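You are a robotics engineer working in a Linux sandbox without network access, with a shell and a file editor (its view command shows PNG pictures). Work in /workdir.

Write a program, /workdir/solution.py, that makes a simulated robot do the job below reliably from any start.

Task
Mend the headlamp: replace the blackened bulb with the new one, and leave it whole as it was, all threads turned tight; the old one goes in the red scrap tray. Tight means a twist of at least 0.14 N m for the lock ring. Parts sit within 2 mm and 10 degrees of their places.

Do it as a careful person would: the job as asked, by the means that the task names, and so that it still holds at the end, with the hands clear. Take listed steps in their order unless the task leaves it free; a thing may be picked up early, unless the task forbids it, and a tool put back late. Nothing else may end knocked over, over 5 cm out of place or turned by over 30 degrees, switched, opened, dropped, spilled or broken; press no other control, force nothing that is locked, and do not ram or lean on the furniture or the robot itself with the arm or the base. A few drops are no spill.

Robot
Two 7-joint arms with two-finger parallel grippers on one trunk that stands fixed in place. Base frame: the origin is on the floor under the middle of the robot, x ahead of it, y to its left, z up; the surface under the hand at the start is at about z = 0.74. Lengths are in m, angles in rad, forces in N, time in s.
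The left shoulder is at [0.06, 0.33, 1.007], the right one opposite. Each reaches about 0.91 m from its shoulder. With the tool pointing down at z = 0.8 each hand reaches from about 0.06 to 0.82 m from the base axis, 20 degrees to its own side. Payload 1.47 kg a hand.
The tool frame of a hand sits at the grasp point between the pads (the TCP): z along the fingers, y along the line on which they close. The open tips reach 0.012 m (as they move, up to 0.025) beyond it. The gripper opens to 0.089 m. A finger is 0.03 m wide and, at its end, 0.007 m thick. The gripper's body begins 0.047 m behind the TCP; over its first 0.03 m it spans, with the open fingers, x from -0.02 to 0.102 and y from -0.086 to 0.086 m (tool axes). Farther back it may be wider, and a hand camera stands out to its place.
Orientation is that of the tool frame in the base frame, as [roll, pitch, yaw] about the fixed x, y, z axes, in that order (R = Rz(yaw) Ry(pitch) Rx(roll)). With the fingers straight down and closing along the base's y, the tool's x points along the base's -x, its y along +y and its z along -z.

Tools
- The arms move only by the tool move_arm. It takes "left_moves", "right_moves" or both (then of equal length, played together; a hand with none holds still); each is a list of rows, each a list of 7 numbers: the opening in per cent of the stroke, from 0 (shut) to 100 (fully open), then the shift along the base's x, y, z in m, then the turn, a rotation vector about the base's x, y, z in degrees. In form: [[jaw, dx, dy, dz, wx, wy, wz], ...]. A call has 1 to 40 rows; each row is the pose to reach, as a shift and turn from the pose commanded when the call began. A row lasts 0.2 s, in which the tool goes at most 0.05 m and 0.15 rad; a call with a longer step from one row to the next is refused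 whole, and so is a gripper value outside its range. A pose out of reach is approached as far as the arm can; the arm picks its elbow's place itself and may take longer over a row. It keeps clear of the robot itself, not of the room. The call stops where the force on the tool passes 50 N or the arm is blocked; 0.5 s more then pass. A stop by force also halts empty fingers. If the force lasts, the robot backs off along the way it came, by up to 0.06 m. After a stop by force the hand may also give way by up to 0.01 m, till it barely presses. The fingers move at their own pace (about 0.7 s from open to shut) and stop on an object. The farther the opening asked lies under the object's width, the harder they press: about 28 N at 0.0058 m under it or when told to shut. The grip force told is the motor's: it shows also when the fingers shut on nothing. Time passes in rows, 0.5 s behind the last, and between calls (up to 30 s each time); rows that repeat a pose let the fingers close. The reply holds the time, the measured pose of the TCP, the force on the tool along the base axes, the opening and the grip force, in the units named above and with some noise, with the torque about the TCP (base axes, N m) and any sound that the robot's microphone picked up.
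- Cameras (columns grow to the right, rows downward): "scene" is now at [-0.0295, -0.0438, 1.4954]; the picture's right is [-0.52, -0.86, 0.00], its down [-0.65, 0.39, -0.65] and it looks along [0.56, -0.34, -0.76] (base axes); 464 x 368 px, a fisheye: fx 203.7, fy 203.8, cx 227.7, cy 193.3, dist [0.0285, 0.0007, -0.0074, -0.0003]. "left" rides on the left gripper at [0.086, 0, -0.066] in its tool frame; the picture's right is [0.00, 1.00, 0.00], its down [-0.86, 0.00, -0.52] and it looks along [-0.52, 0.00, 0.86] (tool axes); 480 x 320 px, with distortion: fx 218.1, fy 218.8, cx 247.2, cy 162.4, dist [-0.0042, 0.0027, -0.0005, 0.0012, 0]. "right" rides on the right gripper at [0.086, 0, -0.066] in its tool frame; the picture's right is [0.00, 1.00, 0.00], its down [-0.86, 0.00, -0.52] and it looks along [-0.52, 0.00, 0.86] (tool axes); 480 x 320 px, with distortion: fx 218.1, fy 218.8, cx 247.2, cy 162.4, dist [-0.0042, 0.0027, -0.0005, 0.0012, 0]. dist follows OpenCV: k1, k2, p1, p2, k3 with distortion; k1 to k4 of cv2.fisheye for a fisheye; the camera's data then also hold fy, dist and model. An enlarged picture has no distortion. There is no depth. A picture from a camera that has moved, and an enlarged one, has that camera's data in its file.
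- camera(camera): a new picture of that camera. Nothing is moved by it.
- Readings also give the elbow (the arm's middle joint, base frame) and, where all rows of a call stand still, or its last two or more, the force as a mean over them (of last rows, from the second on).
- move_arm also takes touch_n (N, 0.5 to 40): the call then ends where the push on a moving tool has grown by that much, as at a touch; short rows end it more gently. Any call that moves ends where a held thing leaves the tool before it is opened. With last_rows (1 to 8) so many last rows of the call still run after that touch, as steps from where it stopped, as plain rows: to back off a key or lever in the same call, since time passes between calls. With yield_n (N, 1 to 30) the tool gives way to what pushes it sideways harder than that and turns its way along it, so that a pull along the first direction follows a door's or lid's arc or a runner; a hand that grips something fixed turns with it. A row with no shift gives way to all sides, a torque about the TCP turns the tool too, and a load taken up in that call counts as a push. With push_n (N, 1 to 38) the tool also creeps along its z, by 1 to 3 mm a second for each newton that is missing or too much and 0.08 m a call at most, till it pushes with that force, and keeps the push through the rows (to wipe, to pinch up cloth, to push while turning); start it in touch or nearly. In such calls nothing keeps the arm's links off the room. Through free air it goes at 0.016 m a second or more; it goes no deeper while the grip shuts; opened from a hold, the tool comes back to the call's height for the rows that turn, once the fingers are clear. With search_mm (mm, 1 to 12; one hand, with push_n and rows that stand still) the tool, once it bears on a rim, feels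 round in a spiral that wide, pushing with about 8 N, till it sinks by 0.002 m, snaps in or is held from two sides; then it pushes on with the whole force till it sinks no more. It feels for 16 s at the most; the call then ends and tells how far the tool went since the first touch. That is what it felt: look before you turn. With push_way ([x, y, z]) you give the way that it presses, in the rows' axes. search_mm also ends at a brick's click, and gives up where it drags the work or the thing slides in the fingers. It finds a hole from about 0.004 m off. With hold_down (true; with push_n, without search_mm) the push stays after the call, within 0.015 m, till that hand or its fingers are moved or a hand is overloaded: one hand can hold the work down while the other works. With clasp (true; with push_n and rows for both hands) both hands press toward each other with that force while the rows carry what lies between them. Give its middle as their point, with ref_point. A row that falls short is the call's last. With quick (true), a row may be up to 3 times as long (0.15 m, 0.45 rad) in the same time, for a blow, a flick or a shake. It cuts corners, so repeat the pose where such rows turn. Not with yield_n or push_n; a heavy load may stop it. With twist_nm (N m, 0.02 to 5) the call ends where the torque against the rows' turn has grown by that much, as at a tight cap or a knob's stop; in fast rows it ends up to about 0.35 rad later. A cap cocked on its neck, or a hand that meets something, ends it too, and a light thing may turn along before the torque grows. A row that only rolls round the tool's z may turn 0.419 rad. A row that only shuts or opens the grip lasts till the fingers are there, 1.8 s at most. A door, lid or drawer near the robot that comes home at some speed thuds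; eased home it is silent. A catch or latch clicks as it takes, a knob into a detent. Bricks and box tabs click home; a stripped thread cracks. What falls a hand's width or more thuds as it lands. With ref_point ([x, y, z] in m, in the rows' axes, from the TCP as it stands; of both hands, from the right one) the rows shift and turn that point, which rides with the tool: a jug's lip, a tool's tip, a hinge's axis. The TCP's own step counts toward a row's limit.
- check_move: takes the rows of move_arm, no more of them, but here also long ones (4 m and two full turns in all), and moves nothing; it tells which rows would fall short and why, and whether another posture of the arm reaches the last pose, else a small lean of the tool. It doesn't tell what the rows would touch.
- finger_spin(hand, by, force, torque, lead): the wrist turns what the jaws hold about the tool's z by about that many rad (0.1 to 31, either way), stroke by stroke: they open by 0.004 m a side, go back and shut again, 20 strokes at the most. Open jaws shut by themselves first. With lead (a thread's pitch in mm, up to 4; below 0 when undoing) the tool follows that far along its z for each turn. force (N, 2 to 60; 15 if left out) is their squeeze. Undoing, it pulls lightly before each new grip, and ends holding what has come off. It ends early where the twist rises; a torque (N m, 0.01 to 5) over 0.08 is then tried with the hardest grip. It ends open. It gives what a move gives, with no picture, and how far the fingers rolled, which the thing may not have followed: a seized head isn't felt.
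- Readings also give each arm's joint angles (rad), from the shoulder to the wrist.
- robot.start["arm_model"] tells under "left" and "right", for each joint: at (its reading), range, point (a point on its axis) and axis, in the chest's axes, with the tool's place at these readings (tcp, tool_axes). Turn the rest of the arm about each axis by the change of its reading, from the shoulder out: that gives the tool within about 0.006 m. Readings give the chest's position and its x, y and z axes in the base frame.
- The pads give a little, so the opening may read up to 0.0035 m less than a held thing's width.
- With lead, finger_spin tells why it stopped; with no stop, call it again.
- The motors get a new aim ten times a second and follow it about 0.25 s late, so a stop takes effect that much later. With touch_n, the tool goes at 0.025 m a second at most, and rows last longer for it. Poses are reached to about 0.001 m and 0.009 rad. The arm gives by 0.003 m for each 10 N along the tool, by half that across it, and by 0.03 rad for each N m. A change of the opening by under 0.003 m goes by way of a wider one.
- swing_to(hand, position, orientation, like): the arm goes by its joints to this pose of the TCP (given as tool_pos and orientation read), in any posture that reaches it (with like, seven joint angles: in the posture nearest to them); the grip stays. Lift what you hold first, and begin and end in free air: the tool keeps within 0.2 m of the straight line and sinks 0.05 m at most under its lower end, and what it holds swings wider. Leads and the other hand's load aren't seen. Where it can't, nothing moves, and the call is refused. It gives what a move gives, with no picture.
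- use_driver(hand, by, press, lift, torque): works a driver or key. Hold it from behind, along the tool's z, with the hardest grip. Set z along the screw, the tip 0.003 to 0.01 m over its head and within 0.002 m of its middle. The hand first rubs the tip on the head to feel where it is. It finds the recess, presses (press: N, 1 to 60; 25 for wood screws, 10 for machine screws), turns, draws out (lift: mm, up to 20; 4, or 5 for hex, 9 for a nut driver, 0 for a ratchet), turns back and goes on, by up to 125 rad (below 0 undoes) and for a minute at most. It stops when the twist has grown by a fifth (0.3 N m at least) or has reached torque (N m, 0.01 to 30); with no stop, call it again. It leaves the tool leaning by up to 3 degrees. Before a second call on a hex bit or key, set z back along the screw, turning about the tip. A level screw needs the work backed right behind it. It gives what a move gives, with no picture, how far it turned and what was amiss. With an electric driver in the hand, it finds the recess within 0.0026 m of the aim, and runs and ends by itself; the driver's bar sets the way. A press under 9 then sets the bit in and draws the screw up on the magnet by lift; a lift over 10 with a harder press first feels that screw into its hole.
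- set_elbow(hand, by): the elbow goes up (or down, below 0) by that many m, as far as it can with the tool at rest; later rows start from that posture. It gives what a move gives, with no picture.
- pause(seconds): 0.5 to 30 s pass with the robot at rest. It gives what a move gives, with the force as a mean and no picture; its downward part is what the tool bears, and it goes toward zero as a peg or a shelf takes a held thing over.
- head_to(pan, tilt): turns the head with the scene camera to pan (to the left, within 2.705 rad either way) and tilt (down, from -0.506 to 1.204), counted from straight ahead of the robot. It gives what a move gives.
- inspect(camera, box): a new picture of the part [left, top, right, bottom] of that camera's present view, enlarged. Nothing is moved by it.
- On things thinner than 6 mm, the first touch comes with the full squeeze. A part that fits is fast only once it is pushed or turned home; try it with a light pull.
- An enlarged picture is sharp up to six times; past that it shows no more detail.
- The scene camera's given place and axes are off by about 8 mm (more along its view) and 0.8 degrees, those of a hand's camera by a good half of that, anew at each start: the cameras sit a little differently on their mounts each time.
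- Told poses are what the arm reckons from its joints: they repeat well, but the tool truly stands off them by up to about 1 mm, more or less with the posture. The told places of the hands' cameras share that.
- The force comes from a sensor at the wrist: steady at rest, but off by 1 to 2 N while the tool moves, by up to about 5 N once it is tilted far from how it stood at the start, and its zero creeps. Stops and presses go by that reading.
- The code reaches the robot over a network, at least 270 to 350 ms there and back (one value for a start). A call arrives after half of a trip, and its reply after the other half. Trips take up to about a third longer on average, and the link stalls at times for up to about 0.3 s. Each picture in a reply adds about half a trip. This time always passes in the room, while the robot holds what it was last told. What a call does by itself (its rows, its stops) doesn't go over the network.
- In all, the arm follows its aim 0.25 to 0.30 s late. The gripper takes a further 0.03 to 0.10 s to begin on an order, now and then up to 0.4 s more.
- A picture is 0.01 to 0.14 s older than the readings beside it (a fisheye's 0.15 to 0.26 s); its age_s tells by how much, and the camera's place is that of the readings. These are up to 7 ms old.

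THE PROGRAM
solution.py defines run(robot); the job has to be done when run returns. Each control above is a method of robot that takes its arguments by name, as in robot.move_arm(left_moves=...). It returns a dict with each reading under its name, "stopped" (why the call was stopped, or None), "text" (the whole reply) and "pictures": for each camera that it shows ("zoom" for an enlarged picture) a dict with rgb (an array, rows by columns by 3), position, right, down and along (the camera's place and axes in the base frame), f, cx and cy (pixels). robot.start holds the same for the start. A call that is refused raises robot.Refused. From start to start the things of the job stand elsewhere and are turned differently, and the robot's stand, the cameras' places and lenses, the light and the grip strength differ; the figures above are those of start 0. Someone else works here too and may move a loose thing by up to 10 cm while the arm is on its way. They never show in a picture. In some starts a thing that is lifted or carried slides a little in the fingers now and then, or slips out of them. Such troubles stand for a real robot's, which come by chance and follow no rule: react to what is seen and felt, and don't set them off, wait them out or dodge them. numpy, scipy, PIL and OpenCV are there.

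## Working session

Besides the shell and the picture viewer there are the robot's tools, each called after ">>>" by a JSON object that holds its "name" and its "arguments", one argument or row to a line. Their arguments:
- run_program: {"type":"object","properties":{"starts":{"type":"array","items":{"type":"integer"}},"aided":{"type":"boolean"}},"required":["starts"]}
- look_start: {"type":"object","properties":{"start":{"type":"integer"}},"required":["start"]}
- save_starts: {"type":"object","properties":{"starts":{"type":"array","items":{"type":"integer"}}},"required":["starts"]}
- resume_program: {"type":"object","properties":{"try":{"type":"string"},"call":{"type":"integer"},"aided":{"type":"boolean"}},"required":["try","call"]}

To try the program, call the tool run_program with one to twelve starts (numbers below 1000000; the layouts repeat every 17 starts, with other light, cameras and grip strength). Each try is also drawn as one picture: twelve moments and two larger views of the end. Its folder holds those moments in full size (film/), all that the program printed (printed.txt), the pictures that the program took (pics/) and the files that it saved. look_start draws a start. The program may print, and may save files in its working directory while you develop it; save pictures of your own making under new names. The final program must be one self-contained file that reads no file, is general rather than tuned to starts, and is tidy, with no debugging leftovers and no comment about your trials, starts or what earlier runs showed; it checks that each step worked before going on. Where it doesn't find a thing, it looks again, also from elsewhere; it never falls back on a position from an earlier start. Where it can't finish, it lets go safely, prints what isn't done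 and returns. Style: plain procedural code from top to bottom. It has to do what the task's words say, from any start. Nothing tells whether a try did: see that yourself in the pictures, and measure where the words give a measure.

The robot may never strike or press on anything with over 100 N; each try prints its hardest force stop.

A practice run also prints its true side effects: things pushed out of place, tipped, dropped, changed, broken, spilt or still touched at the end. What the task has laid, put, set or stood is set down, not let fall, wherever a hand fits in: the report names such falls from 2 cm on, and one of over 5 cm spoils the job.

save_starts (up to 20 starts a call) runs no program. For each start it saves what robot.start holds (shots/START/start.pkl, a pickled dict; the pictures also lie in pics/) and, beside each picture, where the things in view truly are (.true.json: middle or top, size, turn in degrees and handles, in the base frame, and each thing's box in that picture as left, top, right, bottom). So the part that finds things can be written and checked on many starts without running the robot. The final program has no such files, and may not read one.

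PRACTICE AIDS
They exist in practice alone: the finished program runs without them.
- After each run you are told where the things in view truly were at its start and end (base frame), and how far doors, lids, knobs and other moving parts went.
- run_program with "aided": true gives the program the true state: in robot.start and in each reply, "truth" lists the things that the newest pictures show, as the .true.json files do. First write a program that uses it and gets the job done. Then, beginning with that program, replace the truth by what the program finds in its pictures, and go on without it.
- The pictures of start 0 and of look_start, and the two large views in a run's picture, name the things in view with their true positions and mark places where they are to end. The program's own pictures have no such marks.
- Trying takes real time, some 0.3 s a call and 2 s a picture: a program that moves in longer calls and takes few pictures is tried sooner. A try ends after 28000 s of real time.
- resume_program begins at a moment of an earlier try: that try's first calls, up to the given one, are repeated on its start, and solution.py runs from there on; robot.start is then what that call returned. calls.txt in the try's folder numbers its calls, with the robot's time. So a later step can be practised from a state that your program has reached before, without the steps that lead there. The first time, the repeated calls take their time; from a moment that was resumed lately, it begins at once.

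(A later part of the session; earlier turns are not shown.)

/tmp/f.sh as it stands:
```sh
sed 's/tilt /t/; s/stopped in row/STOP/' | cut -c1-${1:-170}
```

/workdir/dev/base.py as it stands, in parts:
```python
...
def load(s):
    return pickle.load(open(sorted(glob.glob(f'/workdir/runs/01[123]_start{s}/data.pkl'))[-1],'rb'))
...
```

>>> {"name": "run_program", "arguments": {
  "starts": [1,2,3,4,5,6,7,8,10,11,12,13]
}}

```text
start 1: the program ran to its end; ended at 916 s after 356 calls; force stops 0; side effects: none; picture: runs/036_start1/film.png
truly, at the start (base frame, m): new bulb middle [0.677, 0.079, 0.775], turned 91.0 degrees; rubber boot middle [0.66, -0.05, 0.859], turned -90.0 degrees; scrap top [0.66, -0.32, 0.744], turned -90.0 degrees; yellow marked input gear middle [0.34, 0.09, 0.748], turned -102.0 degrees
truly, at the end (base frame, m): new bulb middle [0.657, -0.05, 0.842], turned -90.0 degrees; rubber boot middle [0.66, -0.05, 0.859], turned -90.0 degrees; blackened bulb middle [0.655, -0.319, 0.755], turned -29.0 degrees; scrap top [0.66, -0.32, 0.744], turned -90.0 degrees; red scrap tray middle [0.66, -0.32, 0.755], turned -90.0 degrees
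test drop ('boot', 1)
Setback: the boot has slipped out of the fingers
The lamp is mended; the lock ring was turned to 0.22 N m.

start 2: the program ran to its end; ended at 1411 s after 507 calls; force stops 0; side effects: hl boot is still touched; picture: runs/036_start2/film.png
truly, at the start (base frame, m): new bulb middle [0.669, 0.068, 0.775], turned 134.0 degrees; rubber boot middle [0.66, -0.05, 0.859], turned -90.0 degrees; scrap top [0.66, -0.32, 0.744], turned -90.0 degrees; yellow marked input gear middle [0.34, 0.09, 0.748], turned -102.0 degrees; bulb block middle [0.7, 0.2, 0.765], turned -90.0 degrees; red scrap tray middle [0.66, -0.32, 0.755], turned -90.0 degrees
truly, at the end (base frame, m): new bulb middle [0.657, -0.05, 0.842], turned -89.0 degrees; lock ring middle [0.66, -0.05, 0.85], turned -93.0 degrees; rubber boot middle [0.18, -0.145, 0.745], turned 13.0 degrees; blackened bulb middle [0.661, -0.316, 0.755], turned 155.0 degrees; scrap top [0.66, -0.32, 0.744], turned -90.0 degrees; red scrap tray middle [0.66, -0.32, 0.755], turned -90.0 degrees
test drop ('old bulb', 1)
Setback: the old bulb has slipped out of the fingers
test drop ('boot', 2)
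Setback: the boot has slipped out of the fingers
Stopped, as the boot cannot be found. Not done: boot on.

start 3: the program ran to its end; ended at 1148 s after 419 calls; force stops 0; side effects: none; picture: runs/036_start3/film.png
truly, at the start (base frame, m): new bulb middle [0.707, 0.18, 0.775], turned 56.0 degrees; rubber boot middle [0.66, 0.05, 0.859], turned -90.0 degrees; scrap top [0.66, -0.22, 0.744], turned -90.0 degrees; yellow marked input gear middle [0.34, 0.19, 0.748], turned -102.0 degrees; red scrap tray middle [0.66, -0.22, 0.755], turned -90.0 degrees; bulb block middle [0.7, 0.3, 0.765], turned -90.0 degrees
truly, at the end (base frame, m): new bulb middle [0.657, 0.05, 0.842], turned -89.0 degrees; lock ring middle [0.59, 0.208, 0.747], turned 49.0 degrees; rubber boot middle [0.46, 0.06, 0.766], turned -97.0 degrees; blackened bulb middle [0.657, -0.224, 0.756], turned -154.0 degrees; scrap top [0.66, -0.22, 0.744], turned -90.0 degrees; yellow marked input gear middle [0.34, 0.19, 0.748], turned -102.0 degrees; bulb block middle [0.7, 0.3, 0.765], turned -90.0 degrees
test drop ('ring', 2)
Setback: the ring has slipped out of the fingers
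Stopped, as too many setbacks with the ring. Not done: lock ring on and tight, boot on.

start 4: the program ran to its end; ended at 1105 s after 419 calls; force stops 0; side effects: none; picture: runs/036_start4/film.png
truly, at the start (base frame, m): new bulb middle [0.605, 0.305, 0.775], turned -93.0 degrees; rubber boot middle [0.66, 0.1, 0.859], turned -90.0 degrees; scrap top [0.66, -0.17, 0.744], turned -90.0 degrees; yellow marked input gear middle [0.34, 0.24, 0.748], turned -102.0 degrees; bulb block middle [0.7, 0.35, 0.765], turned -90.0 degrees; red scrap tray middle [0.66, -0.17, 0.755], turned -90.0 degrees
truly, at the end (base frame, m): new bulb middle [0.657, 0.1, 0.842], turned -91.0 degrees; rubber boot middle [0.66, 0.1, 0.859], turned -90.0 degrees; blackened bulb middle [0.653, -0.166, 0.755], turned -174.0 degrees; scrap top [0.66, -0.17, 0.744], turned -90.0 degrees; yellow marked input gear middle [0.34, 0.24, 0.748], turned -102.0 degrees; bulb block middle [0.7, 0.35, 0.765], turned -90.0 degrees
test drop ('old bulb', 1)
Setback: the old bulb has slipped out of the fingers
test drop ('new bulb', 1)
Setback: the new bulb has slipped out of the fingers
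Setback: the ring is no longer where it was
The lamp is mended; the lock ring was turned to 0.22 N m.

start 5: the program ran to its end; ended at 862 s after 315 calls; force stops 0; side effects: none; picture: runs/036_start5/film.png
truly, at the start (base frame, m): new bulb middle [0.704, 0.083, 0.775], turned 157.0 degrees; rubber boot middle [0.66, -0.05, 0.859], turned -90.0 degrees; scrap top [0.66, -0.32, 0.744], turned -90.0 degrees; yellow marked input gear middle [0.34, 0.09, 0.748], turned -102.0 degrees; bulb block middle [0.7, 0.2, 0.765], turned -90.0 degrees
truly, at the end (base frame, m): new bulb middle [0.657, -0.05, 0.842], turned -90.0 degrees; lock ring middle [0.5, -0.17, 0.747], turned -160.0 degrees; rubber boot middle [0.481, 0.009, 0.766], turned -72.0 degrees; blackened bulb middle [0.655, -0.317, 0.755], turned -27.0 degrees; scrap top [0.66, -0.32, 0.744], turned -90.0 degrees; red scrap tray middle [0.66, -0.32, 0.755], turned -90.0 degrees
test drop ('boot', 1)
Setback: the boot has slipped out of the fingers
test drop ('new bulb', 1)
Setback: the new bulb has slipped out of the fingers
Setback: there is no way to take hold of the ring
Setback: there is no way to take hold of the ring
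Setback: there is no way to take hold of the ring
Setback: there is no way to take hold of the ring
Setback: there is no way to take hold of the ring
Setback: there is no way to take hold of the ring
Setback: there is no way to take hold of the ring
Stopped, as too many setbacks with the ring. Not done: lock ring on and tight, boot on.

start 6: the program ran to its end; ended at 1081 s after 404 calls; force stops 0; side effects: none; picture: runs/036_start6/film.png
truly, at the start (base frame, m): new bulb middle [0.479, 0.067, 0.775], turned -93.0 degrees; rubber boot middle [0.66, 0.05, 0.859], turned -90.0 degrees; scrap top [0.66, -0.22, 0.744], turned -90.0 degrees; yellow marked input gear middle [0.34, 0.19, 0.748], turned -102.0 degrees; red scrap tray middle [0.66, -0.22, 0.755], turned -90.0 degrees; bulb block middle [0.7, 0.3, 0.765], turned -90.0 degrees
truly, at the end (base frame, m): new bulb middle [0.657, 0.05, 0.842], turned -90.0 degrees; rubber boot middle [0.66, 0.05, 0.859], turned -89.0 degrees; blackened bulb middle [0.658, -0.223, 0.756], turned -150.0 degrees; scrap top [0.66, -0.22, 0.744], turned -90.0 degrees; yellow marked input gear middle [0.34, 0.19, 0.748], turned -102.0 degrees; bulb block middle [0.7, 0.3, 0.765], turned -90.0 degrees
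test drop ('ring', 1)
Setback: the ring has slipped out of the fingers
test drop ('boot', 2)
Setback: the boot has slipped out of the fingers
The lamp is mended; the lock ring was turned to 0.20 N m.

start 7: the program ran to its end; ended at 1127 s after 398 calls; force stops 0; side effects: none; picture: runs/036_start7/film.png
truly, at the start (base frame, m): new bulb middle [0.547, 0.143, 0.775], turned -137.0 degrees; rubber boot middle [0.66, 0.15, 0.859], turned -90.0 degrees; scrap top [0.66, -0.12, 0.744], turned -90.0 degrees; yellow marked input gear middle [0.34, 0.29, 0.748], turned -102.0 degrees; red scrap tray middle [0.66, -0.12, 0.755], turned -90.0 degrees
truly, at the end (base frame, m): new bulb middle [0.657, 0.15, 0.842], turned -91.0 degrees; rubber boot middle [0.66, 0.15, 0.859], turned -126.0 degrees; scrap top [0.66, -0.12, 0.744], turned -90.0 degrees; yellow marked input gear middle [0.34, 0.29, 0.748], turned -102.0 degrees; bulb block middle [0.7, 0.4, 0.765], turned -90.0 degrees
test drop ('boot', 1)
Setback: the boot has slipped out of the fingers
test drop ('new bulb', 1)
Setback: the new bulb has slipped out of the fingers
Setback: the boot is no longer where it was
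The lamp is mended; the lock ring was turned to 0.19 N m.

start 8: the program ran to its end; ended at 689 s after 272 calls; force stops 0; side effects: none; picture: runs/036_start8/film.png
truly, at the start (base frame, m): new bulb middle [0.675, 0.17, 0.775], turned 71.0 degrees; rubber boot middle [0.66, 0.05, 0.859], turned -90.0 degrees; scrap top [0.66, -0.22, 0.744], turned -90.0 degrees; yellow marked input gear middle [0.34, 0.19, 0.748], turned -102.0 degrees; bulb block middle [0.7, 0.3, 0.765], turned -90.0 degrees
truly, at the end (base frame, m): new bulb middle [0.675, 0.17, 0.775], turned 71.0 degrees; lock ring middle [0.66, 0.05, 0.849], turned -90.0 degrees; rubber boot middle [0.357, 0.176, 0.774], turned -84.0 degrees; scrap top [0.66, -0.22, 0.744], turned -90.0 degrees; yellow marked input gear middle [0.34, 0.19, 0.748], turned -103.0 degrees; bulb block middle [0.7, 0.3, 0.765], turned -90.0 degrees
test drop ('boot', 1)
Setback: the boot has slipped out of the fingers
Stopped, as the boot cannot be found. Not done: old bulb into the tray, new bulb into the socket, lock ring on and tight, boot on.

start 10: the program ran to its end; ended at 1181 s after 457 calls; force stops 0; side effects: none; picture: runs/036_start10/film.png
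truly, at the start (base frame, m): new bulb middle [0.724, 0.256, 0.775], turned -124.0 degrees; rubber boot middle [0.66, 0.15, 0.859], turned -90.0 degrees; scrap top [0.66, -0.12, 0.744], turned -90.0 degrees; yellow marked input gear middle [0.34, 0.29, 0.748], turned -102.0 degrees
truly, at the end (base frame, m): new bulb middle [0.657, 0.15, 0.842], turned -89.0 degrees; rubber boot middle [0.66, 0.15, 0.859], turned -90.0 degrees; blackened bulb middle [0.668, -0.123, 0.755], turned 5.0 degrees; scrap top [0.66, -0.12, 0.744], turned -90.0 degrees; yellow marked input gear middle [0.34, 0.29, 0.748], turned -102.0 degrees; bulb block middle [0.7, 0.4, 0.765], turned -90.0 degrees
test drop ('old bulb', 1)
Setback: the old bulb has slipped out of the fingers
Setback: the ring is no longer where it was
test drop ('ring', 2)
Setback: the ring has slipped out of the fingers
Setback: the ring has stopped without clamping
The lamp is mended; the lock ring was turned to 0.22 N m.

start 11: the program ran to its end; ended at 783 s after 277 calls; force stops 0; side effects: none; picture: runs/036_start11/film.png
truly, at the start (base frame, m): new bulb middle [0.548, 0.168, 0.775], turned -153.0 degrees; rubber boot middle [0.66, 0.15, 0.859], turned -90.0 degrees; scrap top [0.66, -0.12, 0.744], turned -90.0 degrees; yellow marked input gear middle [0.34, 0.29, 0.748], turned -102.0 degrees
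truly, at the end (base frame, m): new bulb middle [0.525, 0.231, 0.752], turned 109.0 degrees; lock ring middle [0.511, 0.01, 0.747], turned -103.0 degrees; rubber boot middle [0.497, 0.316, 0.766], turned 169.0 degrees; blackened bulb middle [0.664, -0.12, 0.756], turned -151.0 degrees; scrap top [0.66, -0.12, 0.744], turned -90.0 degrees; yellow marked input gear middle [0.34, 0.29, 0.748], turned -102.0 degrees; bulb block middle [0.7, 0.4, 0.765], turned -90.0 degrees
test drop ('boot', 1)
Setback: the boot has slipped out of the fingers
test drop ('new bulb', 1)
Setback: the new bulb has slipped out of the fingers
Setback: there is no way to take hold of the new bulb
Setback: there is no way to take hold of the new bulb
Setback: there is no way to take hold of the new bulb
Setback: there is no way to take hold of the new bulb
Setback: there is no way to take hold of the new bulb
Setback: there is no way to take hold of the new bulb
Setback: there is no way to take hold of the new bulb
Stopped, as too many setbacks with the new bulb. Not done: new bulb into the socket, lock ring on and tight, boot on.

start 12: the program ran to its end; ended at 761 s after 287 calls; force stops 0; side effects: none; picture: runs/036_start12/film.png
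truly, at the start (base frame, m): new bulb middle [0.695, 0.17, 0.775], turned 13.0 degrees; rubber boot middle [0.66, 0.05, 0.859], turned -90.0 degrees; scrap top [0.66, -0.22, 0.744], turned -90.0 degrees; yellow marked input gear middle [0.34, 0.19, 0.748], turned -102.0 degrees; red scrap tray middle [0.66, -0.22, 0.755], turned -90.0 degrees
truly, at the end (base frame, m): new bulb middle [0.695, 0.17, 0.775], turned 13.0 degrees; lock ring middle [0.66, 0.05, 0.849], turned -90.0 degrees; rubber boot middle [0.234, 0.06, 0.768], turned -95.0 degrees; scrap top [0.66, -0.22, 0.744], turned -90.0 degrees; yellow marked input gear middle [0.34, 0.19, 0.748], turned -102.0 degrees; bulb block middle [0.7, 0.3, 0.765], turned -90.0 degrees
test drop ('boot', 1)
Setback: the boot has slipped out of the fingers
Stopped, as the boot cannot be found. Not done: old bulb into the tray, new bulb into the socket, lock ring on and tight, boot on.

start 13: the program ran to its end; ended at 999 s after 373 calls; force stops 0; side effects: none; picture: runs/036_start13/film.png
truly, at the start (base frame, m): new bulb middle [0.633, 0.107, 0.775], turned 171.0 degrees; rubber boot middle [0.66, 0.0, 0.859], turned -90.0 degrees; scrap top [0.66, -0.27, 0.744], turned -90.0 degrees; yellow marked input gear middle [0.34, 0.14, 0.748], turned -102.0 degrees; red scrap tray middle [0.66, -0.27, 0.755], turned -90.0 degrees
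truly, at the end (base frame, m): new bulb middle [0.657, 0.0, 0.842], turned -91.0 degrees; rubber boot middle [0.66, 0.0, 0.859], turned -91.0 degrees; blackened bulb middle [0.657, -0.266, 0.76], turned -8.0 degrees; scrap top [0.66, -0.27, 0.744], turned -90.0 degrees; red scrap tray middle [0.66, -0.27, 0.755], turned -90.0 degrees
test drop ('ring', 1)
Setback: the ring has slipped out of the fingers
test drop ('old bulb', 1)
Setback: the old bulb has slipped out of the fingers
Setback: the boot is no longer where it was
The lamp is mended; the lock ring was turned to 0.20 N m.
```

```bash
cd /workdir; for r in 036_start5; do echo == $r; grep -v "body\|  [lr] [0-9]" runs/$r/log.txt | tail -42 | /tmp/f.sh 175; done
```

```text
== 036_start5
 700.0 c271 > plan ring
 700.0 c271 !! plan there is no way to take hold of the ring
 700.0 c271 > recover right
 714.1 c272 > find ring
 714.1 c272 > examine ring False
 724.8 c278 LOCATE ring 4 3 [ 500.1 -170.   737.5] t177.7@-2 yaw -3.0 sup 0.35  8.4s
 724.8 c278 LOCATE ring 4 3 [ 500.2 -170.   753.4] t0.3@27 yaw -0.0 sup 0.81  7.5s
 724.8 c278 > plan ring
 724.8 c278 !! plan there is no way to take hold of the ring
 724.8 c278 > recover right
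 739.0 c279 > find ring
 739.0 c279 > examine ring False
 749.9 c285 LOCATE ring 4 3 [ 500.  -169.8  737.7] t178.1@19 yaw 38.5 sup 0.35  5.1s
 749.9 c285 LOCATE ring 4 3 [ 500.2 -169.8  753.7] t0.3@-22 yaw -0.0 sup 0.83  3.8s
 749.9 c285 > plan ring
 749.9 c285   plan left tool [ 497.8 -168.4  764.2] t7.7@150 yaw 150.3 slant 8 w 55 goal [ 500.  -170.   755.2] tilt 0.0@0 yaw -70.0 21.4s
 749.9 c285 > plan ring
 749.9 c285   plan left tool [ 497.8 -168.4  764.2] t7.7@150 yaw 150.3 slant 8 w 55 goal [ 500.  -170.   755.2] tilt 0.0@0 yaw -70.0 23.7s
 749.9 c285 > grasp left ring
 790.4 c291 LOCATE ring 1 1 [ 500.8 -170.9  753.7] t0.5@-27 yaw -19.7 sup 0.81 moved [ 0.5 -1.   0.1] [ 0.1  0.1 -0. ] 0.8s
 798.8 c295 > lift left 20
 806.7 c298 > measure_in_hand left
 806.7 c299 LOCATE ring 4 1 [ 499.4 -168.9  814. ] t0.3@105 yaw -69.6 sup 0.73 moved [-0.7  0.5  1.2] [-0.2 -0.4  0. ] 2.1s
 806.7 c299   in hand [ -0.9   0.1 -10.1] t7.7@176 yaw -169.7
 806.7 c299 > lower left
 818.0 c303   over -0.3
 818.0 c303 > release left
 821.8 c305 > find ring
 821.8 c305 > examine ring False
 841.5 c312 LOCATE ring 4 3 [ 499.3 -169.7  737.3] t177.5@35 yaw 70.4 sup 0.35  3.7s
 841.5 c312 LOCATE ring 4 3 [ 499.4 -169.7  753.6] t0.2@-95 yaw 0.0 sup 0.80  3.5s
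 841.5 c312 > plan ring
 841.5 c312 !! plan there is no way to take hold of the ring
 841.5 c312 !! work_on too many setbacks with the ring
 841.5 c312 > recover right
 862.3 c315 END tray [ 658.2 -316.4  744. ] t0.0@0 yaw 90.2
 862.3 c315 END boot [480.2   9.7 738.5] t0.1@28 yaw 17.5
 862.3 c315 END lamp [659.3 -49.1 851.7] t0.0@0 yaw -179.9
 862.3 c315 END socket [659.3 -49.1 851.7] t0.0@0 yaw -179.9
 862.3 c315 END new bulb [659.2 -49.1 851.8] t0.4@-23 yaw -179.2
 862.3 c315 END ring [ 499.4 -169.7  753.6] t0.2@-95 yaw -69.7
 862.3 c315 END old bulb [ 655.1 -326.6  757.1] t79.6@-101 yaw -158.2
```

```bash
cd /workdir && for r in 036_start3; do echo == $r; grep -v "body\|  [lr] [0-9]" runs/$r/log.txt | sed -n '/DROP/,$p' | grep -v "> \(grasp\|lift\|lower\|release\|measure\|plan\)" | /tmp/f.sh 175; done
```

```text
== 036_start3
 540.4 c217 DROP ('ring', 2) [0.6 0.1 0.9]
 549.8 c220 > recover left
 553.3 c222 > find ring
 553.3 c222 > examine ring False
 568.8 c230 LOCATE ring 5 3 [600.7 119.6 931. ] t178.6@132 yaw -96.2 sup 0.12  11.8s
 568.8 c230 LOCATE ring 5 3 [599.1 121.  930.8] t3.3@123 yaw -0.0 sup 0.09  11.5s
 568.8 c230 LOCATE ring 293 3 [578.4  95.6 907.8] t84.3@123 yaw 2.4 sup 0.14  80.2s
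 568.8 c230 > examine ring True
 612.1 c249 > examine ring True
 630.6 c258 LOCATE ring 4 3 [415.7 298.9 739.6] t179.5@98 yaw -163.6 sup 0.79  8.4s
 630.6 c258 LOCATE ring 4 3 [415.7 298.8 742.8] t3.6@-49 yaw -0.0 sup 0.62  7.2s
 630.6 c258 LOCATE ring 41 3 [415.7 298.9 739.6] t179.5@96 yaw -168.0 sup 0.79  20.7s
 630.6 c258   plan left tool [423.6 293.1 768.3] t35.3@-36 yaw 144.9 slant 145 w 55 goal [576.  224.9 766.1] tilt 90.0@-40 yaw -140.0 36.2s
 630.6 c258   plan left tool [423.6 293.1 768.3] t35.3@-36 yaw 144.9 slant 145 w 55 goal [576.  224.9 766.1] tilt 90.0@-40 yaw -140.0 42.3s
 661.4 c261 LOCATE ring 1 1 [414.9 299.7 739.6] t179.7@100 yaw 134.6 sup 0.72 moved [-0.7  0.8 -0. ] [-0.2 -0.  -0. ] 0.7s
 680.8 c271 LOCATE ring 4 1 [575.9 224.9 825.2] t90.0@-40 yaw -136.6 sup 0.59 moved [-0.4 -0.4  0.2] [ 3.  -2.3 -0.5] 2.7s
 680.8 c271   in hand [ -8.1   0.6 -28.8] t144.8@179 yaw 81.8
 692.0 c275   over 0.4
 695.8 c277 > find ring
 695.8 c277 > examine ring False
 712.9 c285 LOCATE ring 5 3 [576.3 208.5 754.2] t178.7@24 yaw 48.6 sup 0.09  9.9s
 712.9 c285 LOCATE ring 5 3 [567.1 222.3 759.3] t4.0@136 yaw 0.0 sup 0.14  10.0s
 712.9 c285 LOCATE ring 293 3 [571.7 218.7 767.2] t90.1@-40 yaw -3.5 sup 0.64  67.2s
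 712.9 c285   plan left tool [574.9 216.  780.9] t5.1@-39 yaw 140.3 slant 85 w 55 goal [576.  224.9 766.1] tilt 90.0@-40 yaw -140.0 12.1s
 712.9 c285   plan left tool [574.9 216.  780.9] t5.1@-39 yaw 140.3 slant 85 w 55 goal [576.  224.9 766.1] tilt 90.0@-40 yaw -140.0 11.3s
 748.0 c289 LOCATE ring 1 1 [571.7 219.  767.2] t90.0@-40 yaw -139.8 sup 0.66 moved [ 0.1  0.3 -0. ] [-0.  -0.  -0.1] 0.5s
 762.4 c297 LOCATE ring 4 1 [576.  223.5 824.6] t91.8@-40 yaw -139.8 sup 0.70 moved [ 0.5 -1.3  0.9] [0.9 1.1 0.2] 2.0s
 762.4 c297   in hand [  1.3   0.  -13. ] t86.7@180 yaw 80.1
 773.2 c301   over 1.9
 776.8 c303 > find ring
 776.8 c303 > examine ring False
 790.1 c309 LOCATE ring 5 3 [582.1 218.4 736.2] t178.3@-49 yaw -98.0 sup 0.08  4.6s
 790.1 c309 LOCATE ring 5 3 [584.4 219.6 794.2] t3.4@156 yaw 0.0 sup 0.17  3.9s
 790.1 c309 LOCATE ring 293 3 [579.  227.8 768.5] t90.2@-40 yaw -3.5 sup 0.61  45.9s
 790.1 c309   plan left tool [582.2 225.1 782.2] t5.2@-43 yaw 140.4 slant 85 w 55 goal [576.  224.9 766.1] tilt 90.0@-40 yaw -140.0 6.5s
 790.1 c309   plan left tool [582.2 225.1 782.2] t5.2@-43 yaw 140.4 slant 85 w 55 goal [576.  224.9 766.1] tilt 90.0@-40 yaw -140.0 8.5s
 822.2 c312 LOCATE ring 1 1 [579.7 227.3 768.5] t90.6@-40 yaw -139.4 sup 0.67 moved [ 0.7 -0.5 -0. ] [ 0.3  0.3 -0. ] 0.5s
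 836.9 c320 LOCATE ring 4 1 [574.4 227.2 822.3] t88.4@-40 yaw -139.8 sup 0.72 moved [-1.8  2.3 -1.8] [-1.  -1.1  0.1] 2.0s
 836.9 c320   in hand [  5.6  -0.1 -15.9] t83.8@180 yaw 79.5
 848.3 c324   over 0.3
 851.8 c326 > find ring
 851.8 c326 > examine ring False
 865.1 c332 LOCATE ring 5 3 [583.  217.8 737.7] t178.4@152 yaw -56.8 sup 0.08  4.1s
 865.1 c332 LOCATE ring 5 3 [586.9 219.6 795.5] t0.9@113 yaw 0.0 sup 0.14  3.5s
 865.1 c332 LOCATE ring 293 3 [580.4 228.6 767.6] t90.5@-40 yaw -4.0 sup 0.65  36.7s
 865.1 c332   plan left tool [583.6 225.8 781.3] t5.5@-43 yaw 140.2 slant 85 w 55 goal [576.  224.9 766.1] tilt 90.0@-40 yaw -140.0 10.0s
 865.1 c332   plan left tool [583.6 225.8 781.3] t5.5@-43 yaw 140.2 slant 85 w 55 goal [576.  224.9 766.1] tilt 90.0@-40 yaw -140.0 11.5s
 897.2 c335 LOCATE ring 1 1 [581.  228.9 767.6] t90.1@-40 yaw -139.3 sup 0.66 moved [ 0.6  0.3 -0. ] [-0.2 -0.3  0.2] 0.5s
 911.5 c343 LOCATE ring 4 1 [574.5 225.2 823.1] t88.5@-40 yaw -139.7 sup 0.75 moved [-1.4  0.4 -1.1] [-0.9 -1.   0.5] 1.1s
 911.5 c343   in hand [  4.4   0.1 -15.2] t83.8@-180 yaw 80.2
 922.7 c347   over 0.2
 926.3 c349 > find ring
 926.3 c349 > examine ring False
 939.6 c355 LOCATE ring 5 3 [580.4 222.3 729.1] t177.8@108 yaw -144.1 sup 0.09  1.9s
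 939.6 c355 LOCATE ring 5 3 [585.5 218.4 796.1] t4.5@166 yaw -0.1 sup 0.16  1.9s
 939.6 c355 LOCATE ring 293 3 [578.4 227.3 766.2] t90.9@-41 yaw 7.5 sup 0.66  15.1s
 939.6 c355   plan left tool [581.5 224.2 779.8] t5.9@-50 yaw 139.1 slant 85 w 55 goal [576.  224.9 766.1] tilt 90.0@-40 yaw -140.0 4.1s
 939.6 c355   plan left tool [581.5 224.2 779.8] t5.9@-50 yaw 139.1 slant 85 w 55 goal [576.  224.9 766.1] tilt 90.0@-40 yaw -140.0 3.5s
 968.7 c358 LOCATE ring 1 1 [578.  227.5 766.2] t90.0@-41 yaw -139.6 sup 0.63 moved [-0.4  0.3  0.1] [-0.6 -0.7  0.3] 0.2s
 982.9 c366 LOCATE ring 4 1 [575.7 224.9 824.1] t89.4@-40 yaw -139.5 sup 0.66 moved [-0.2 -0.3  0.2] [-0.3 -0.4  0.3] 0.6s
 982.9 c366   in hand [  3.5  -0.2 -14.8] t84.2@-180 yaw 80.1
 993.9 c370   over 0.2
 997.6 c372 > find ring
 997.6 c372 > examine ring False
1011.0 c378 LOCATE ring 5 3 [551.7 228.7 741.5] t174.5@116 yaw -128.9 sup 0.12  1.9s
1011.0 c378 LOCATE ring 5 3 [566.8 221.4 766.6] t9.4@-45 yaw 0.0 sup 0.15  1.8s
1011.0 c378 LOCATE ring 293 3 [571.1 217.4 766.5] t90.1@-40 yaw -4.2 sup 0.62  13.4s
1011.0 c378   plan left tool [574.3 214.8 780.2] t5.1@-35 yaw 140.1 slant 85 w 55 goal [576.  224.9 766.1] tilt 90.0@-40 yaw -140.0 3.8s
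1011.0 c378   plan left tool [574.3 214.8 780.2] t5.1@-35 yaw 140.1 slant 85 w 55 goal [576.  224.9 766.1] tilt 90.0@-40 yaw -140.0 3.7s
1041.0 c381 LOCATE ring 1 1 [570.5 217.9 766.5] t89.8@-40 yaw -140.3 sup 0.63 moved [-0.6  0.4  0. ] [-0.2 -0.2 -0. ] 0.2s
1055.3 c389 LOCATE ring 4 1 [575.7 225.2 823.6] t89.2@-40 yaw -139.7 sup 0.66 moved [ 0.   0.1 -0. ] [-0.4 -0.5 -0.2] 0.6s
1055.3 c389   in hand [  2.6  -0.2 -13.9] t84.2@-180 yaw 80.7
1066.6 c393   over 0.5
1070.3 c395 > find ring
1070.3 c395 > examine ring False
1083.7 c401 LOCATE ring 5 3 [581.1 216.9 735.3] t179.3@-19 yaw -38.0 sup 0.09  1.9s
1083.7 c401 LOCATE ring 5 3 [583.5 216.1 796.5] t4.4@169 yaw -0.0 sup 0.15  1.8s
1083.7 c401 LOCATE ring 293 3 [576.  224.7 767.9] t91.2@-41 yaw 7.8 sup 0.66  15.3s
1083.7 c401   plan left tool [579.2 221.6 781.5] t6.3@-48 yaw 139.3 slant 85 w 55 goal [576.  224.9 766.1] tilt 90.0@-40 yaw -140.0 3.6s
1083.7 c401   plan left tool [579.2 221.6 781.5] t6.3@-48 yaw 139.3 slant 85 w 55 goal [576.  224.9 766.1] tilt 90.0@-40 yaw -140.0 3.6s
1114.6 c404 LOCATE ring 1 1 [576.8 224.5 767.9] t90.7@-40 yaw -139.5 sup 0.63 moved [ 0.8 -0.1  0. ] [-0.4 -0.4  0.4] 0.2s
1128.9 c412 LOCATE ring 4 1 [577.1 224.3 823.8] t91.3@-39 yaw -138.7 sup 0.75 moved [ 0.4 -0.7  0.1] [0.7 1.1 1.3] 0.6s
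1128.9 c412   in hand [  2.7  -0.1 -13.2] t86.2@-178 yaw 81.3
1139.8 c416   over 2.2
1143.3 c418 !! work_on too many setbacks with the ring
1147.5 c419 END tray [ 657.8 -215.2  744. ] t0.0@0 yaw 90.0
1147.5 c419 END boot [460.   60.1 739.2] t0.2@-67 yaw -10.3
1147.5 c419 END lamp [660.1  50.5 853.6] t0.0@0 yaw -178.9
1147.5 c419 END socket [660.1  50.5 853.6] t0.0@0 yaw -178.9
1147.5 c419 END new bulb [659.5  50.4 852.9] t0.2@-71 yaw -178.9
1147.5 c419 END ring [576.  225.  768.3] t90.0@-40 yaw -140.0
1147.5 c419 END old bulb [ 657.9 -212.5  759.4] t79.0@100 yaw 155.8
```

```bash
cd /workdir && r=036_start5; grep -v "body" runs/$r/log.txt | sed -n '/> work_on ring/,$p' | grep -n "!!\|plan\|DROP\|SHORT\|STOP\|stopped" | head -30 | /tmp/f.sh 200; python3 - <<'EOF'
import sys; sys.path.insert(0,'/workdir/dev')
from base import *
S=pickle.load(open('/workdir/runs/036_start5/end.pkl','rb'))
print(S['state']['unreached'], [(a.n,t) for a,t in S['state']['clutter']])
a=S['state']['clutter'][1][0]; d=a.data
print(np.unique(np.round(d/0.02).astype(int),axis=0,return_counts=True))
EOF
```

```text
2: 174.6 c91 > plan ring
3: 174.6 c91   plan right tool [659.2 -49.  863.8] t0.0@60 yaw -120.0 slant 0 w 55 goal [ 500.  -170.   755.2] tilt 0.0@0 yaw -20.0 0.9s
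21: 213.1 c105     r 9 {'touch_n': 5} [659.5 -49.  866.6] t0.0@-97 yaw -7.5 q3 25 q5 -20 q6 68 q7 -138 roll 33 st 596 w 54.7 F [ 0.4 -1.4  0.5] Mz 0.020 STOP 3 (right hand): the force on the tool chan
43: 264.8 c122     r 28 {'touch_n': 3} [ 500.3 -169.9  763.1] t0.5@41 yaw 94.1 q3 -25 q5 17 q6 33 q7 94 roll 286 st 394 w 54.7 F [-0.4 -0.2  0.2] Mz 0.000 STOP 20 (right hand): the force on the tool c
72: 320.1 c144 > plan old bulb
73: 320.1 c144   plan right tool [660.5 -46.  880.1] t8.0@69 yaw -109.8 slant 8 w 18 goal [ 658.2 -324.7  768.1] tilt 64.0@-100 yaw -170.0 33.6s
97: 373.6 c163     r 27 {'touch_n': 3} [ 653.8 -349.6  777. ] t55.2@-100 yaw -100.4 q3 8 q5 54 q6 67 q7 -133 roll 99 st 530 w 17.9 F [0.  0.  0.6] Mz -0.010 STOP 27 (right hand): the force on the tool
114: 418.9 c178 > plan new bulb
115: 418.9 c178   plan right tool [696.5  79.1 817. ] t16.1@-173 yaw 7.2 slant 16 w 18 goal [659.3 -49.1 851.2] tilt 0.0@0 yaw -179.9 23.2s
129: 451.3 c189 DROP ('new bulb', 1) [0.7 0.1 0.9]
147: 490.4 c208 > plan new bulb
148: 490.4 c208   plan left tool [689.4  75.6 815.6] t7.9@77 yaw 76.3 slant 8 w 18 goal [659.3 -49.1 851.2] tilt 0.0@0 yaw -179.9 20.7s
173: 551.8 c228     l 28 {'touch_n': 5} [656.6 -50.7 886.4] t8.1@-178 yaw -179.6 q3 -9 q5 3 q6 64 q7 33 roll 213 st 615 w 17.9 F [0.  0.1 0.8] Mz 0.000 STOP 16 (left hand): the force on the tool chang
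180: 561.4 c231     l 5 {'push_n': 8, 'push_way': [0, 0, -1], 'search_mm': 2} [655.9 -50.4 882.5] t9.3@180 yaw -179.2 q3 -10 q5 2 q6 61 q7 34 roll 213 st 608 w 17.9 F [ 0.6 -0.1  0.6] Mz -0.020 STOP 5
197: 589.4 c243 > plan ring
198: 589.4 c243 !! plan there is no way to take hold of the ring
208: 624.3 c250 > plan ring
209: 624.3 c250 !! plan there is no way to take hold of the ring
219: 649.6 c257 > plan ring
220: 649.6 c257 !! plan there is no way to take hold of the ring
230: 674.6 c264 > plan ring
231: 674.6 c264 !! plan there is no way to take hold of the ring
241: 700.0 c271 > plan ring
242: 700.0 c271 !! plan there is no way to take hold of the ring
252: 724.8 c278 > plan ring
253: 724.8 c278 !! plan there is no way to take hold of the ring
263: 749.9 c285 > plan ring
264: 749.9 c285   plan left tool [ 497.8 -168.4  764.2] t7.7@150 yaw 150.3 slant 8 w 55 goal [ 500.  -170.   755.2] tilt 0.0@0 yaw -70.0 21.4s
265: 749.9 c285 > plan ring
266: 749.9 c285   plan left tool [ 497.8 -168.4  764.2] t7.7@150 yaw 150.3 slant 8 w 55 goal [ 500.  -170.   755.2] tilt 0.0@0 yaw -70.0 23.7s
[] [(6698, 1.02), (5625, 0.79)]
(array([[ 10, -35],
       [ 10, -34],
       [ 10, -33],
       [ 10, -32],
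       [ 10,  33],
       [ 10,  34],
       [ 10,  35],
       [ 11, -35],
       [ 11, -34],
       [ 11, -33],
       [ 11,  32],
       [ 11,  33],
       [ 11,  34],
       [ 11,  35],
       [ 12, -35],
       [ 12, -34],
       [ 12, -33],
       [ 12,  32],
       [ 12,  33],
       [ 12,  34],
       [ 12,  35],
       [ 13, -35],
       [ 13, -34],
       [ 13,  32],
       [ 13,  33],
       [ 13,  34],
       [ 13,  35],
       [ 14, -35],
       [ 14, -34],
       [ 14,  34],
       [ 14,  35],
       [ 16,   4],
       [ 17,   4],
       [ 28,  32],
       [ 28,  33],
       [ 28,  34],
       [ 28,  35],
       [ 29,  32],
       [ 29,  33],
       [ 29,  34],
       [ 29,  35],
       [ 30,  32],
       [ 30,  33],
       [ 30,  34],
       [ 30,  35],
       [ 31,  32],
       [ 31,  33],
       [ 31,  34],
       [ 31,  35],
       [ 32,  32],
       [ 32,  33],
       [ 32,  34],
       [ 32,  35],
       [ 33,   6],
       [ 33,   7],
       [ 33,   8],
       [ 33,   9],
       [ 33,  10],
       [ 33,  11],
       [ 33,  12],
       [ 33,  32],
       [ 33,  33],
       [ 33,  34],
       [ 33,  35],
       [ 34,   6],
       [ 34,   7],
       [ 34,   8],
       [ 34,   9],
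       [ 34,  10],
       [ 34,  11],
       [ 34,  12],
       [ 34,  13],
       [ 34,  32],
       [ 34,  33],
       [ 34,  34],
       [ 34,  35],
       [ 35,   6],
       [ 35,   7],
       [ 35,   8],
       [ 35,   9],
       [ 35,  10],
       [ 35,  11],
       [ 35,  12],
       [ 35,  13],
       [ 35,  32],
       [ 35,  33],
       [ 35,  34],
       [ 35,  35],
       [ 36,   6],
       [ 36,   7],
       [ 36,   8],
       [ 36,   9],
       [ 36,  10],
       [ 36,  11],
       [ 36,  12],
       [ 36,  13],
       [ 36,  32],
       [ 36,  33],
       [ 36,  34],
       [ 36,  35],
       [ 37,   6],
       [ 37,   7],
       [ 37,   8],
       [ 37,   9],
       [ 37,  10],
       [ 37,  11],
       [ 37,  12],
       [ 37,  13],
       [ 37,  32],
       [ 37,  33],
       [ 37,  34],
       [ 37,  35],
       [ 38,   7],
       [ 38,   8],
       [ 38,   9],
       [ 38,  10],
       [ 38,  11],
       [ 38,  12],
       [ 38,  13],
       [ 38,  32],
       [ 38,  33],
       [ 38,  34],
       [ 38,  35],
       [ 39,  31],
       [ 39,  32],
       [ 39,  33],
       [ 39,  34],
       [ 39,  35],
       [ 40,  -7],
       [ 40,  31],
       [ 40,  32],
       [ 40,  33],
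       [ 40,  34],
       [ 40,  35],
       [ 41,  31],
       [ 41,  32],
       [ 41,  33],
       [ 41,  34],
       [ 41,  35],
       [ 42,  31],
       [ 42,  32],
       [ 42,  33],
       [ 42,  34],
       [ 42,  35],
       [ 43,  31],
       [ 43,  32],
       [ 43,  33],
       [ 43,  34],
       [ 43,  35],
       [ 44, -16],
       [ 44,  31],
       [ 44,  32],
       [ 44,  33],
       [ 44,  34],
       [ 44,  35],
       [ 45, -16],
       [ 45, -12],
       [ 45,  31],
       [ 45,  32],
       [ 45,  33],
       [ 45,  34],
       [ 45,  35],
       [ 46,  31],
       [ 46,  32],
       [ 46,  33],
       [ 46,  34],
       [ 46,  35],
       [ 47,  31],
       [ 47,  32],
       [ 47,  33],
       [ 47,  34],
       [ 47,  35],
       [ 48,  31],
       [ 48,  32],
       [ 48,  33],
       [ 48,  34],
       [ 48,  35],
       [ 49,  31],
       [ 49,  32],
       [ 49,  33],
       [ 49,  34],
       [ 49,  35],
       [ 50,  31],
       [ 50,  32],
       [ 50,  33],
       [ 50,  34],
       [ 50,  35],
       [ 51,  31],
       [ 51,  32],
       [ 51,  33],
       [ 51,  34],
       [ 51,  35],
       [ 52,  -1],
       [ 52,   0],
       [ 52,  31],
       [ 52,  32],
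       [ 52,  33],
       [ 52,  34],
       [ 52,  35],
       [ 53, -35],
       [ 53, -34],
       [ 53, -33],
       [ 53, -32],
       [ 53, -31],
       [ 53, -30],
       [ 53, -29],
       [ 53, -28],
       [ 53, -27],
       [ 53, -26],
       [ 53, -25],
       [ 53, -24],
       [ 53, -23],
       [ 53, -22],
       [ 53,  -1],
       [ 53,   0],
       [ 53,   6],
       [ 53,   7],
       [ 53,   8],
       [ 53,   9],
       [ 53,  10],
       [ 53,  11],
       [ 53,  12],
       [ 53,  13],
       [ 53,  14],
       [ 53,  15],
       [ 53,  16],
       [ 53,  17],
       [ 53,  18],
       [ 53,  19],
       [ 53,  20],
       [ 53,  21],
       [ 53,  22],
       [ 53,  23],
       [ 53,  24],
       [ 53,  25],
       [ 53,  26],
       [ 53,  27],
       [ 53,  28],
       [ 53,  29],
       [ 53,  30],
       [ 53,  31],
       [ 53,  32],
       [ 53,  33],
       [ 53,  34],
       [ 53,  35],
       [ 54, -35],
       [ 54, -34],
       [ 54, -33],
       [ 54, -32],
       [ 54, -31],
       [ 54, -30],
       [ 54, -29],
       [ 54, -28],
       [ 54, -27],
       [ 54, -26],
       [ 54, -25],
       [ 54, -24],
       [ 54, -23],
       [ 54, -22],
       [ 54,   3],
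       [ 54,   4],
       [ 54,   6],
       [ 54,   7],
       [ 54,   8],
       [ 54,   9],
       [ 54,  10],
       [ 54,  11],
       [ 54,  12],
       [ 54,  13],
       [ 54,  14],
       [ 54,  15],
       [ 54,  16],
       [ 54,  17],
       [ 54,  18],
       [ 54,  19],
       [ 54,  20],
       [ 54,  21],
       [ 54,  22],
       [ 54,  23],
       [ 54,  24],
       [ 54,  25],
       [ 54,  26],
       [ 54,  27],
       [ 54,  28],
       [ 54,  29],
       [ 54,  30],
       [ 54,  31],
       [ 54,  32],
       [ 54,  33],
       [ 54,  34],
       [ 54,  35],
       [ 55, -35],
       [ 55, -34],
       [ 55, -33],
       [ 55, -32],
       [ 55, -31],
       [ 55, -30],
       [ 55, -29],
       [ 55, -28],
       [ 55, -27],
       [ 55, -26],
       [ 55, -25],
       [ 55, -24],
       [ 55, -23],
       [ 55, -22],
       [ 55,   3],
       [ 55,   4],
       [ 55,   6],
       [ 55,   7],
       [ 55,   8],
       [ 55,   9],
       [ 55,  10],
       [ 55,  11],
       [ 55,  12],
       [ 55,  13],
       [ 55,  14],
       [ 55,  15],
       [ 55,  16],
       [ 55,  17],
       [ 55,  18],
       [ 55,  19],
       [ 55,  20],
       [ 55,  21],
       [ 55,  22],
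       [ 55,  23],
       [ 55,  24],
       [ 55,  25],
       [ 55,  26],
       [ 55,  27],
       [ 55,  28],
       [ 55,  29],
       [ 55,  30],
       [ 55,  31],
       [ 55,  32],
       [ 55,  33],
       [ 55,  34],
       [ 55,  35],
       [ 56, -35],
       [ 56, -34],
       [ 56, -33],
       [ 56, -32],
       [ 56, -31],
       [ 56, -30],
       [ 56, -29],
       [ 56, -28],
       [ 56, -27],
       [ 56, -26],
       [ 56, -25],
       [ 56, -24],
       [ 56, -23],
       [ 56, -22],
       [ 56,   6],
       [ 56,   7],
       [ 56,   8],
       [ 56,   9],
       [ 56,  10],
       [ 56,  11],
       [ 56,  12],
       [ 56,  13],
       [ 56,  14],
       [ 56,  15],
       [ 56,  16],
       [ 56,  17],
       [ 56,  18],
       [ 56,  19],
       [ 56,  20],
       [ 56,  21],
       [ 56,  22],
       [ 56,  23],
       [ 56,  24],
       [ 56,  25],
       [ 56,  26],
       [ 56,  27],
       [ 56,  28],
       [ 56,  29],
       [ 56,  30],
       [ 56,  31],
       [ 56,  32],
       [ 56,  33],
       [ 56,  34],
       [ 56,  35],
       [ 57, -35],
       [ 57, -34],
       [ 57, -33],
       [ 57, -32],
       [ 57, -31],
       [ 57, -30],
       [ 57, -29],
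       [ 57, -28],
       [ 57, -27],
       [ 57, -26],
       [ 57, -25],
       [ 57, -24],
       [ 57, -23],
       [ 57, -22],
       [ 57,  -2],
       [ 57,   6],
       [ 57,   7],
       [ 57,   8],
       [ 57,   9],
       [ 57,  10],
       [ 57,  11],
       [ 57,  12],
       [ 57,  13],
       [ 57,  14],
       [ 57,  15],
       [ 57,  16],
       [ 57,  17],
       [ 57,  18],
       [ 57,  19],
       [ 57,  20],
       [ 57,  21],
       [ 57,  22],
       [ 57,  23],
       [ 57,  24],
       [ 57,  25],
       [ 57,  26],
       [ 57,  27],
       [ 57,  28],
       [ 57,  29],
       [ 57,  30],
       [ 57,  31],
       [ 57,  32],
       [ 57,  33],
       [ 57,  34],
       [ 57,  35]]), array([ 6, 15,  9,  2,  8, 15,  6,  6, 15,  5,  9,  5, 15,  6,  8, 18,  1, 19, 12, 20,  8,  8,  9,  5,  8, 20,  8,  7,  1,  3,  4,  2, 11, 11,  9, 15,  6, 20, 12, 20,  8, 20, 12, 20,  8, 20, 12, 20,
        8, 20, 12, 20,  8,  3,  6, 10,  6, 10,  6,  8, 20, 12, 20,  8,  8, 12, 20, 12, 20, 12, 20,  1, 20, 12, 20,  8,  8, 12, 20, 12, 20, 12, 20,  4, 20, 12, 20,  8,  7, 12, 20, 12, 20, 12, 20,  7,
       20, 12, 20,  8,  3, 12, 20, 12, 20, 12, 20,  6, 20, 12, 20,  8,  4,  5,  5,  7,  6,  8,  1, 20, 12, 20,  8,  4, 20, 12, 20,  8,  1,  4, 20, 12, 20,  8,  4, 20, 12, 20,  8,  4, 20, 12, 20,  8,
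        4, 20, 12, 20,  8,  1,  4, 20, 12, 20,  8,  2,  1,  4, 20, 12, 20,  8,  4, 20, 12, 20,  8,  4, 20, 12, 20,  8,  4, 20, 12, 20,  8,  4, 20, 12, 20,  8,  4, 20, 12, 20,  8,  4, 20, 12, 20,  8,
        1,  1,  8, 20, 12, 20,  8,  2,  5,  3,  8,  6,  8, 10,  8,  6, 10,  6, 10,  6,  7,  3,  1, 11,  9, 15,  9, 15,  9, 15,  9, 15, 11, 20, 12, 20, 12, 20, 12, 20, 12, 20, 12, 20, 12, 16, 20, 16,
       12, 20, 12, 20,  8,  8, 20, 12, 20, 12, 16, 20, 16, 12, 20, 12, 20, 12, 16,  2,  1, 19, 12, 20, 12, 20, 12, 20, 12, 20, 12, 20, 12, 20, 12, 20, 12, 20, 12, 20, 12, 20, 12, 16, 20, 16, 12, 20,
       12, 20,  8,  8, 20, 12, 20, 12, 16, 20, 16, 12, 20, 12, 20, 12, 11,  2,  3, 16, 12, 20, 12, 20, 12, 20, 12, 20, 12, 20, 12, 20, 12, 20, 12, 20, 12, 20, 12, 20, 12, 16, 20, 16, 12, 20, 12, 20,
        8,  8, 20, 12, 20, 12, 16, 20, 16, 12, 20, 12, 20, 12,  7, 16, 12, 20, 12, 20, 12, 20, 12, 20, 12, 20, 12, 20, 12, 20, 12, 20, 12, 20, 12, 20, 12, 16, 20, 16, 12, 20, 12, 20,  8,  8, 20, 12,
       20, 12, 16, 20, 16, 12, 20, 12, 20, 12,  3,  1, 16, 12, 20, 12, 20, 12, 20, 12, 20, 12, 20, 12, 20, 12, 20, 12, 20, 12, 20, 12, 20, 12, 16, 20, 16, 12, 20, 12, 20,  8]))
```

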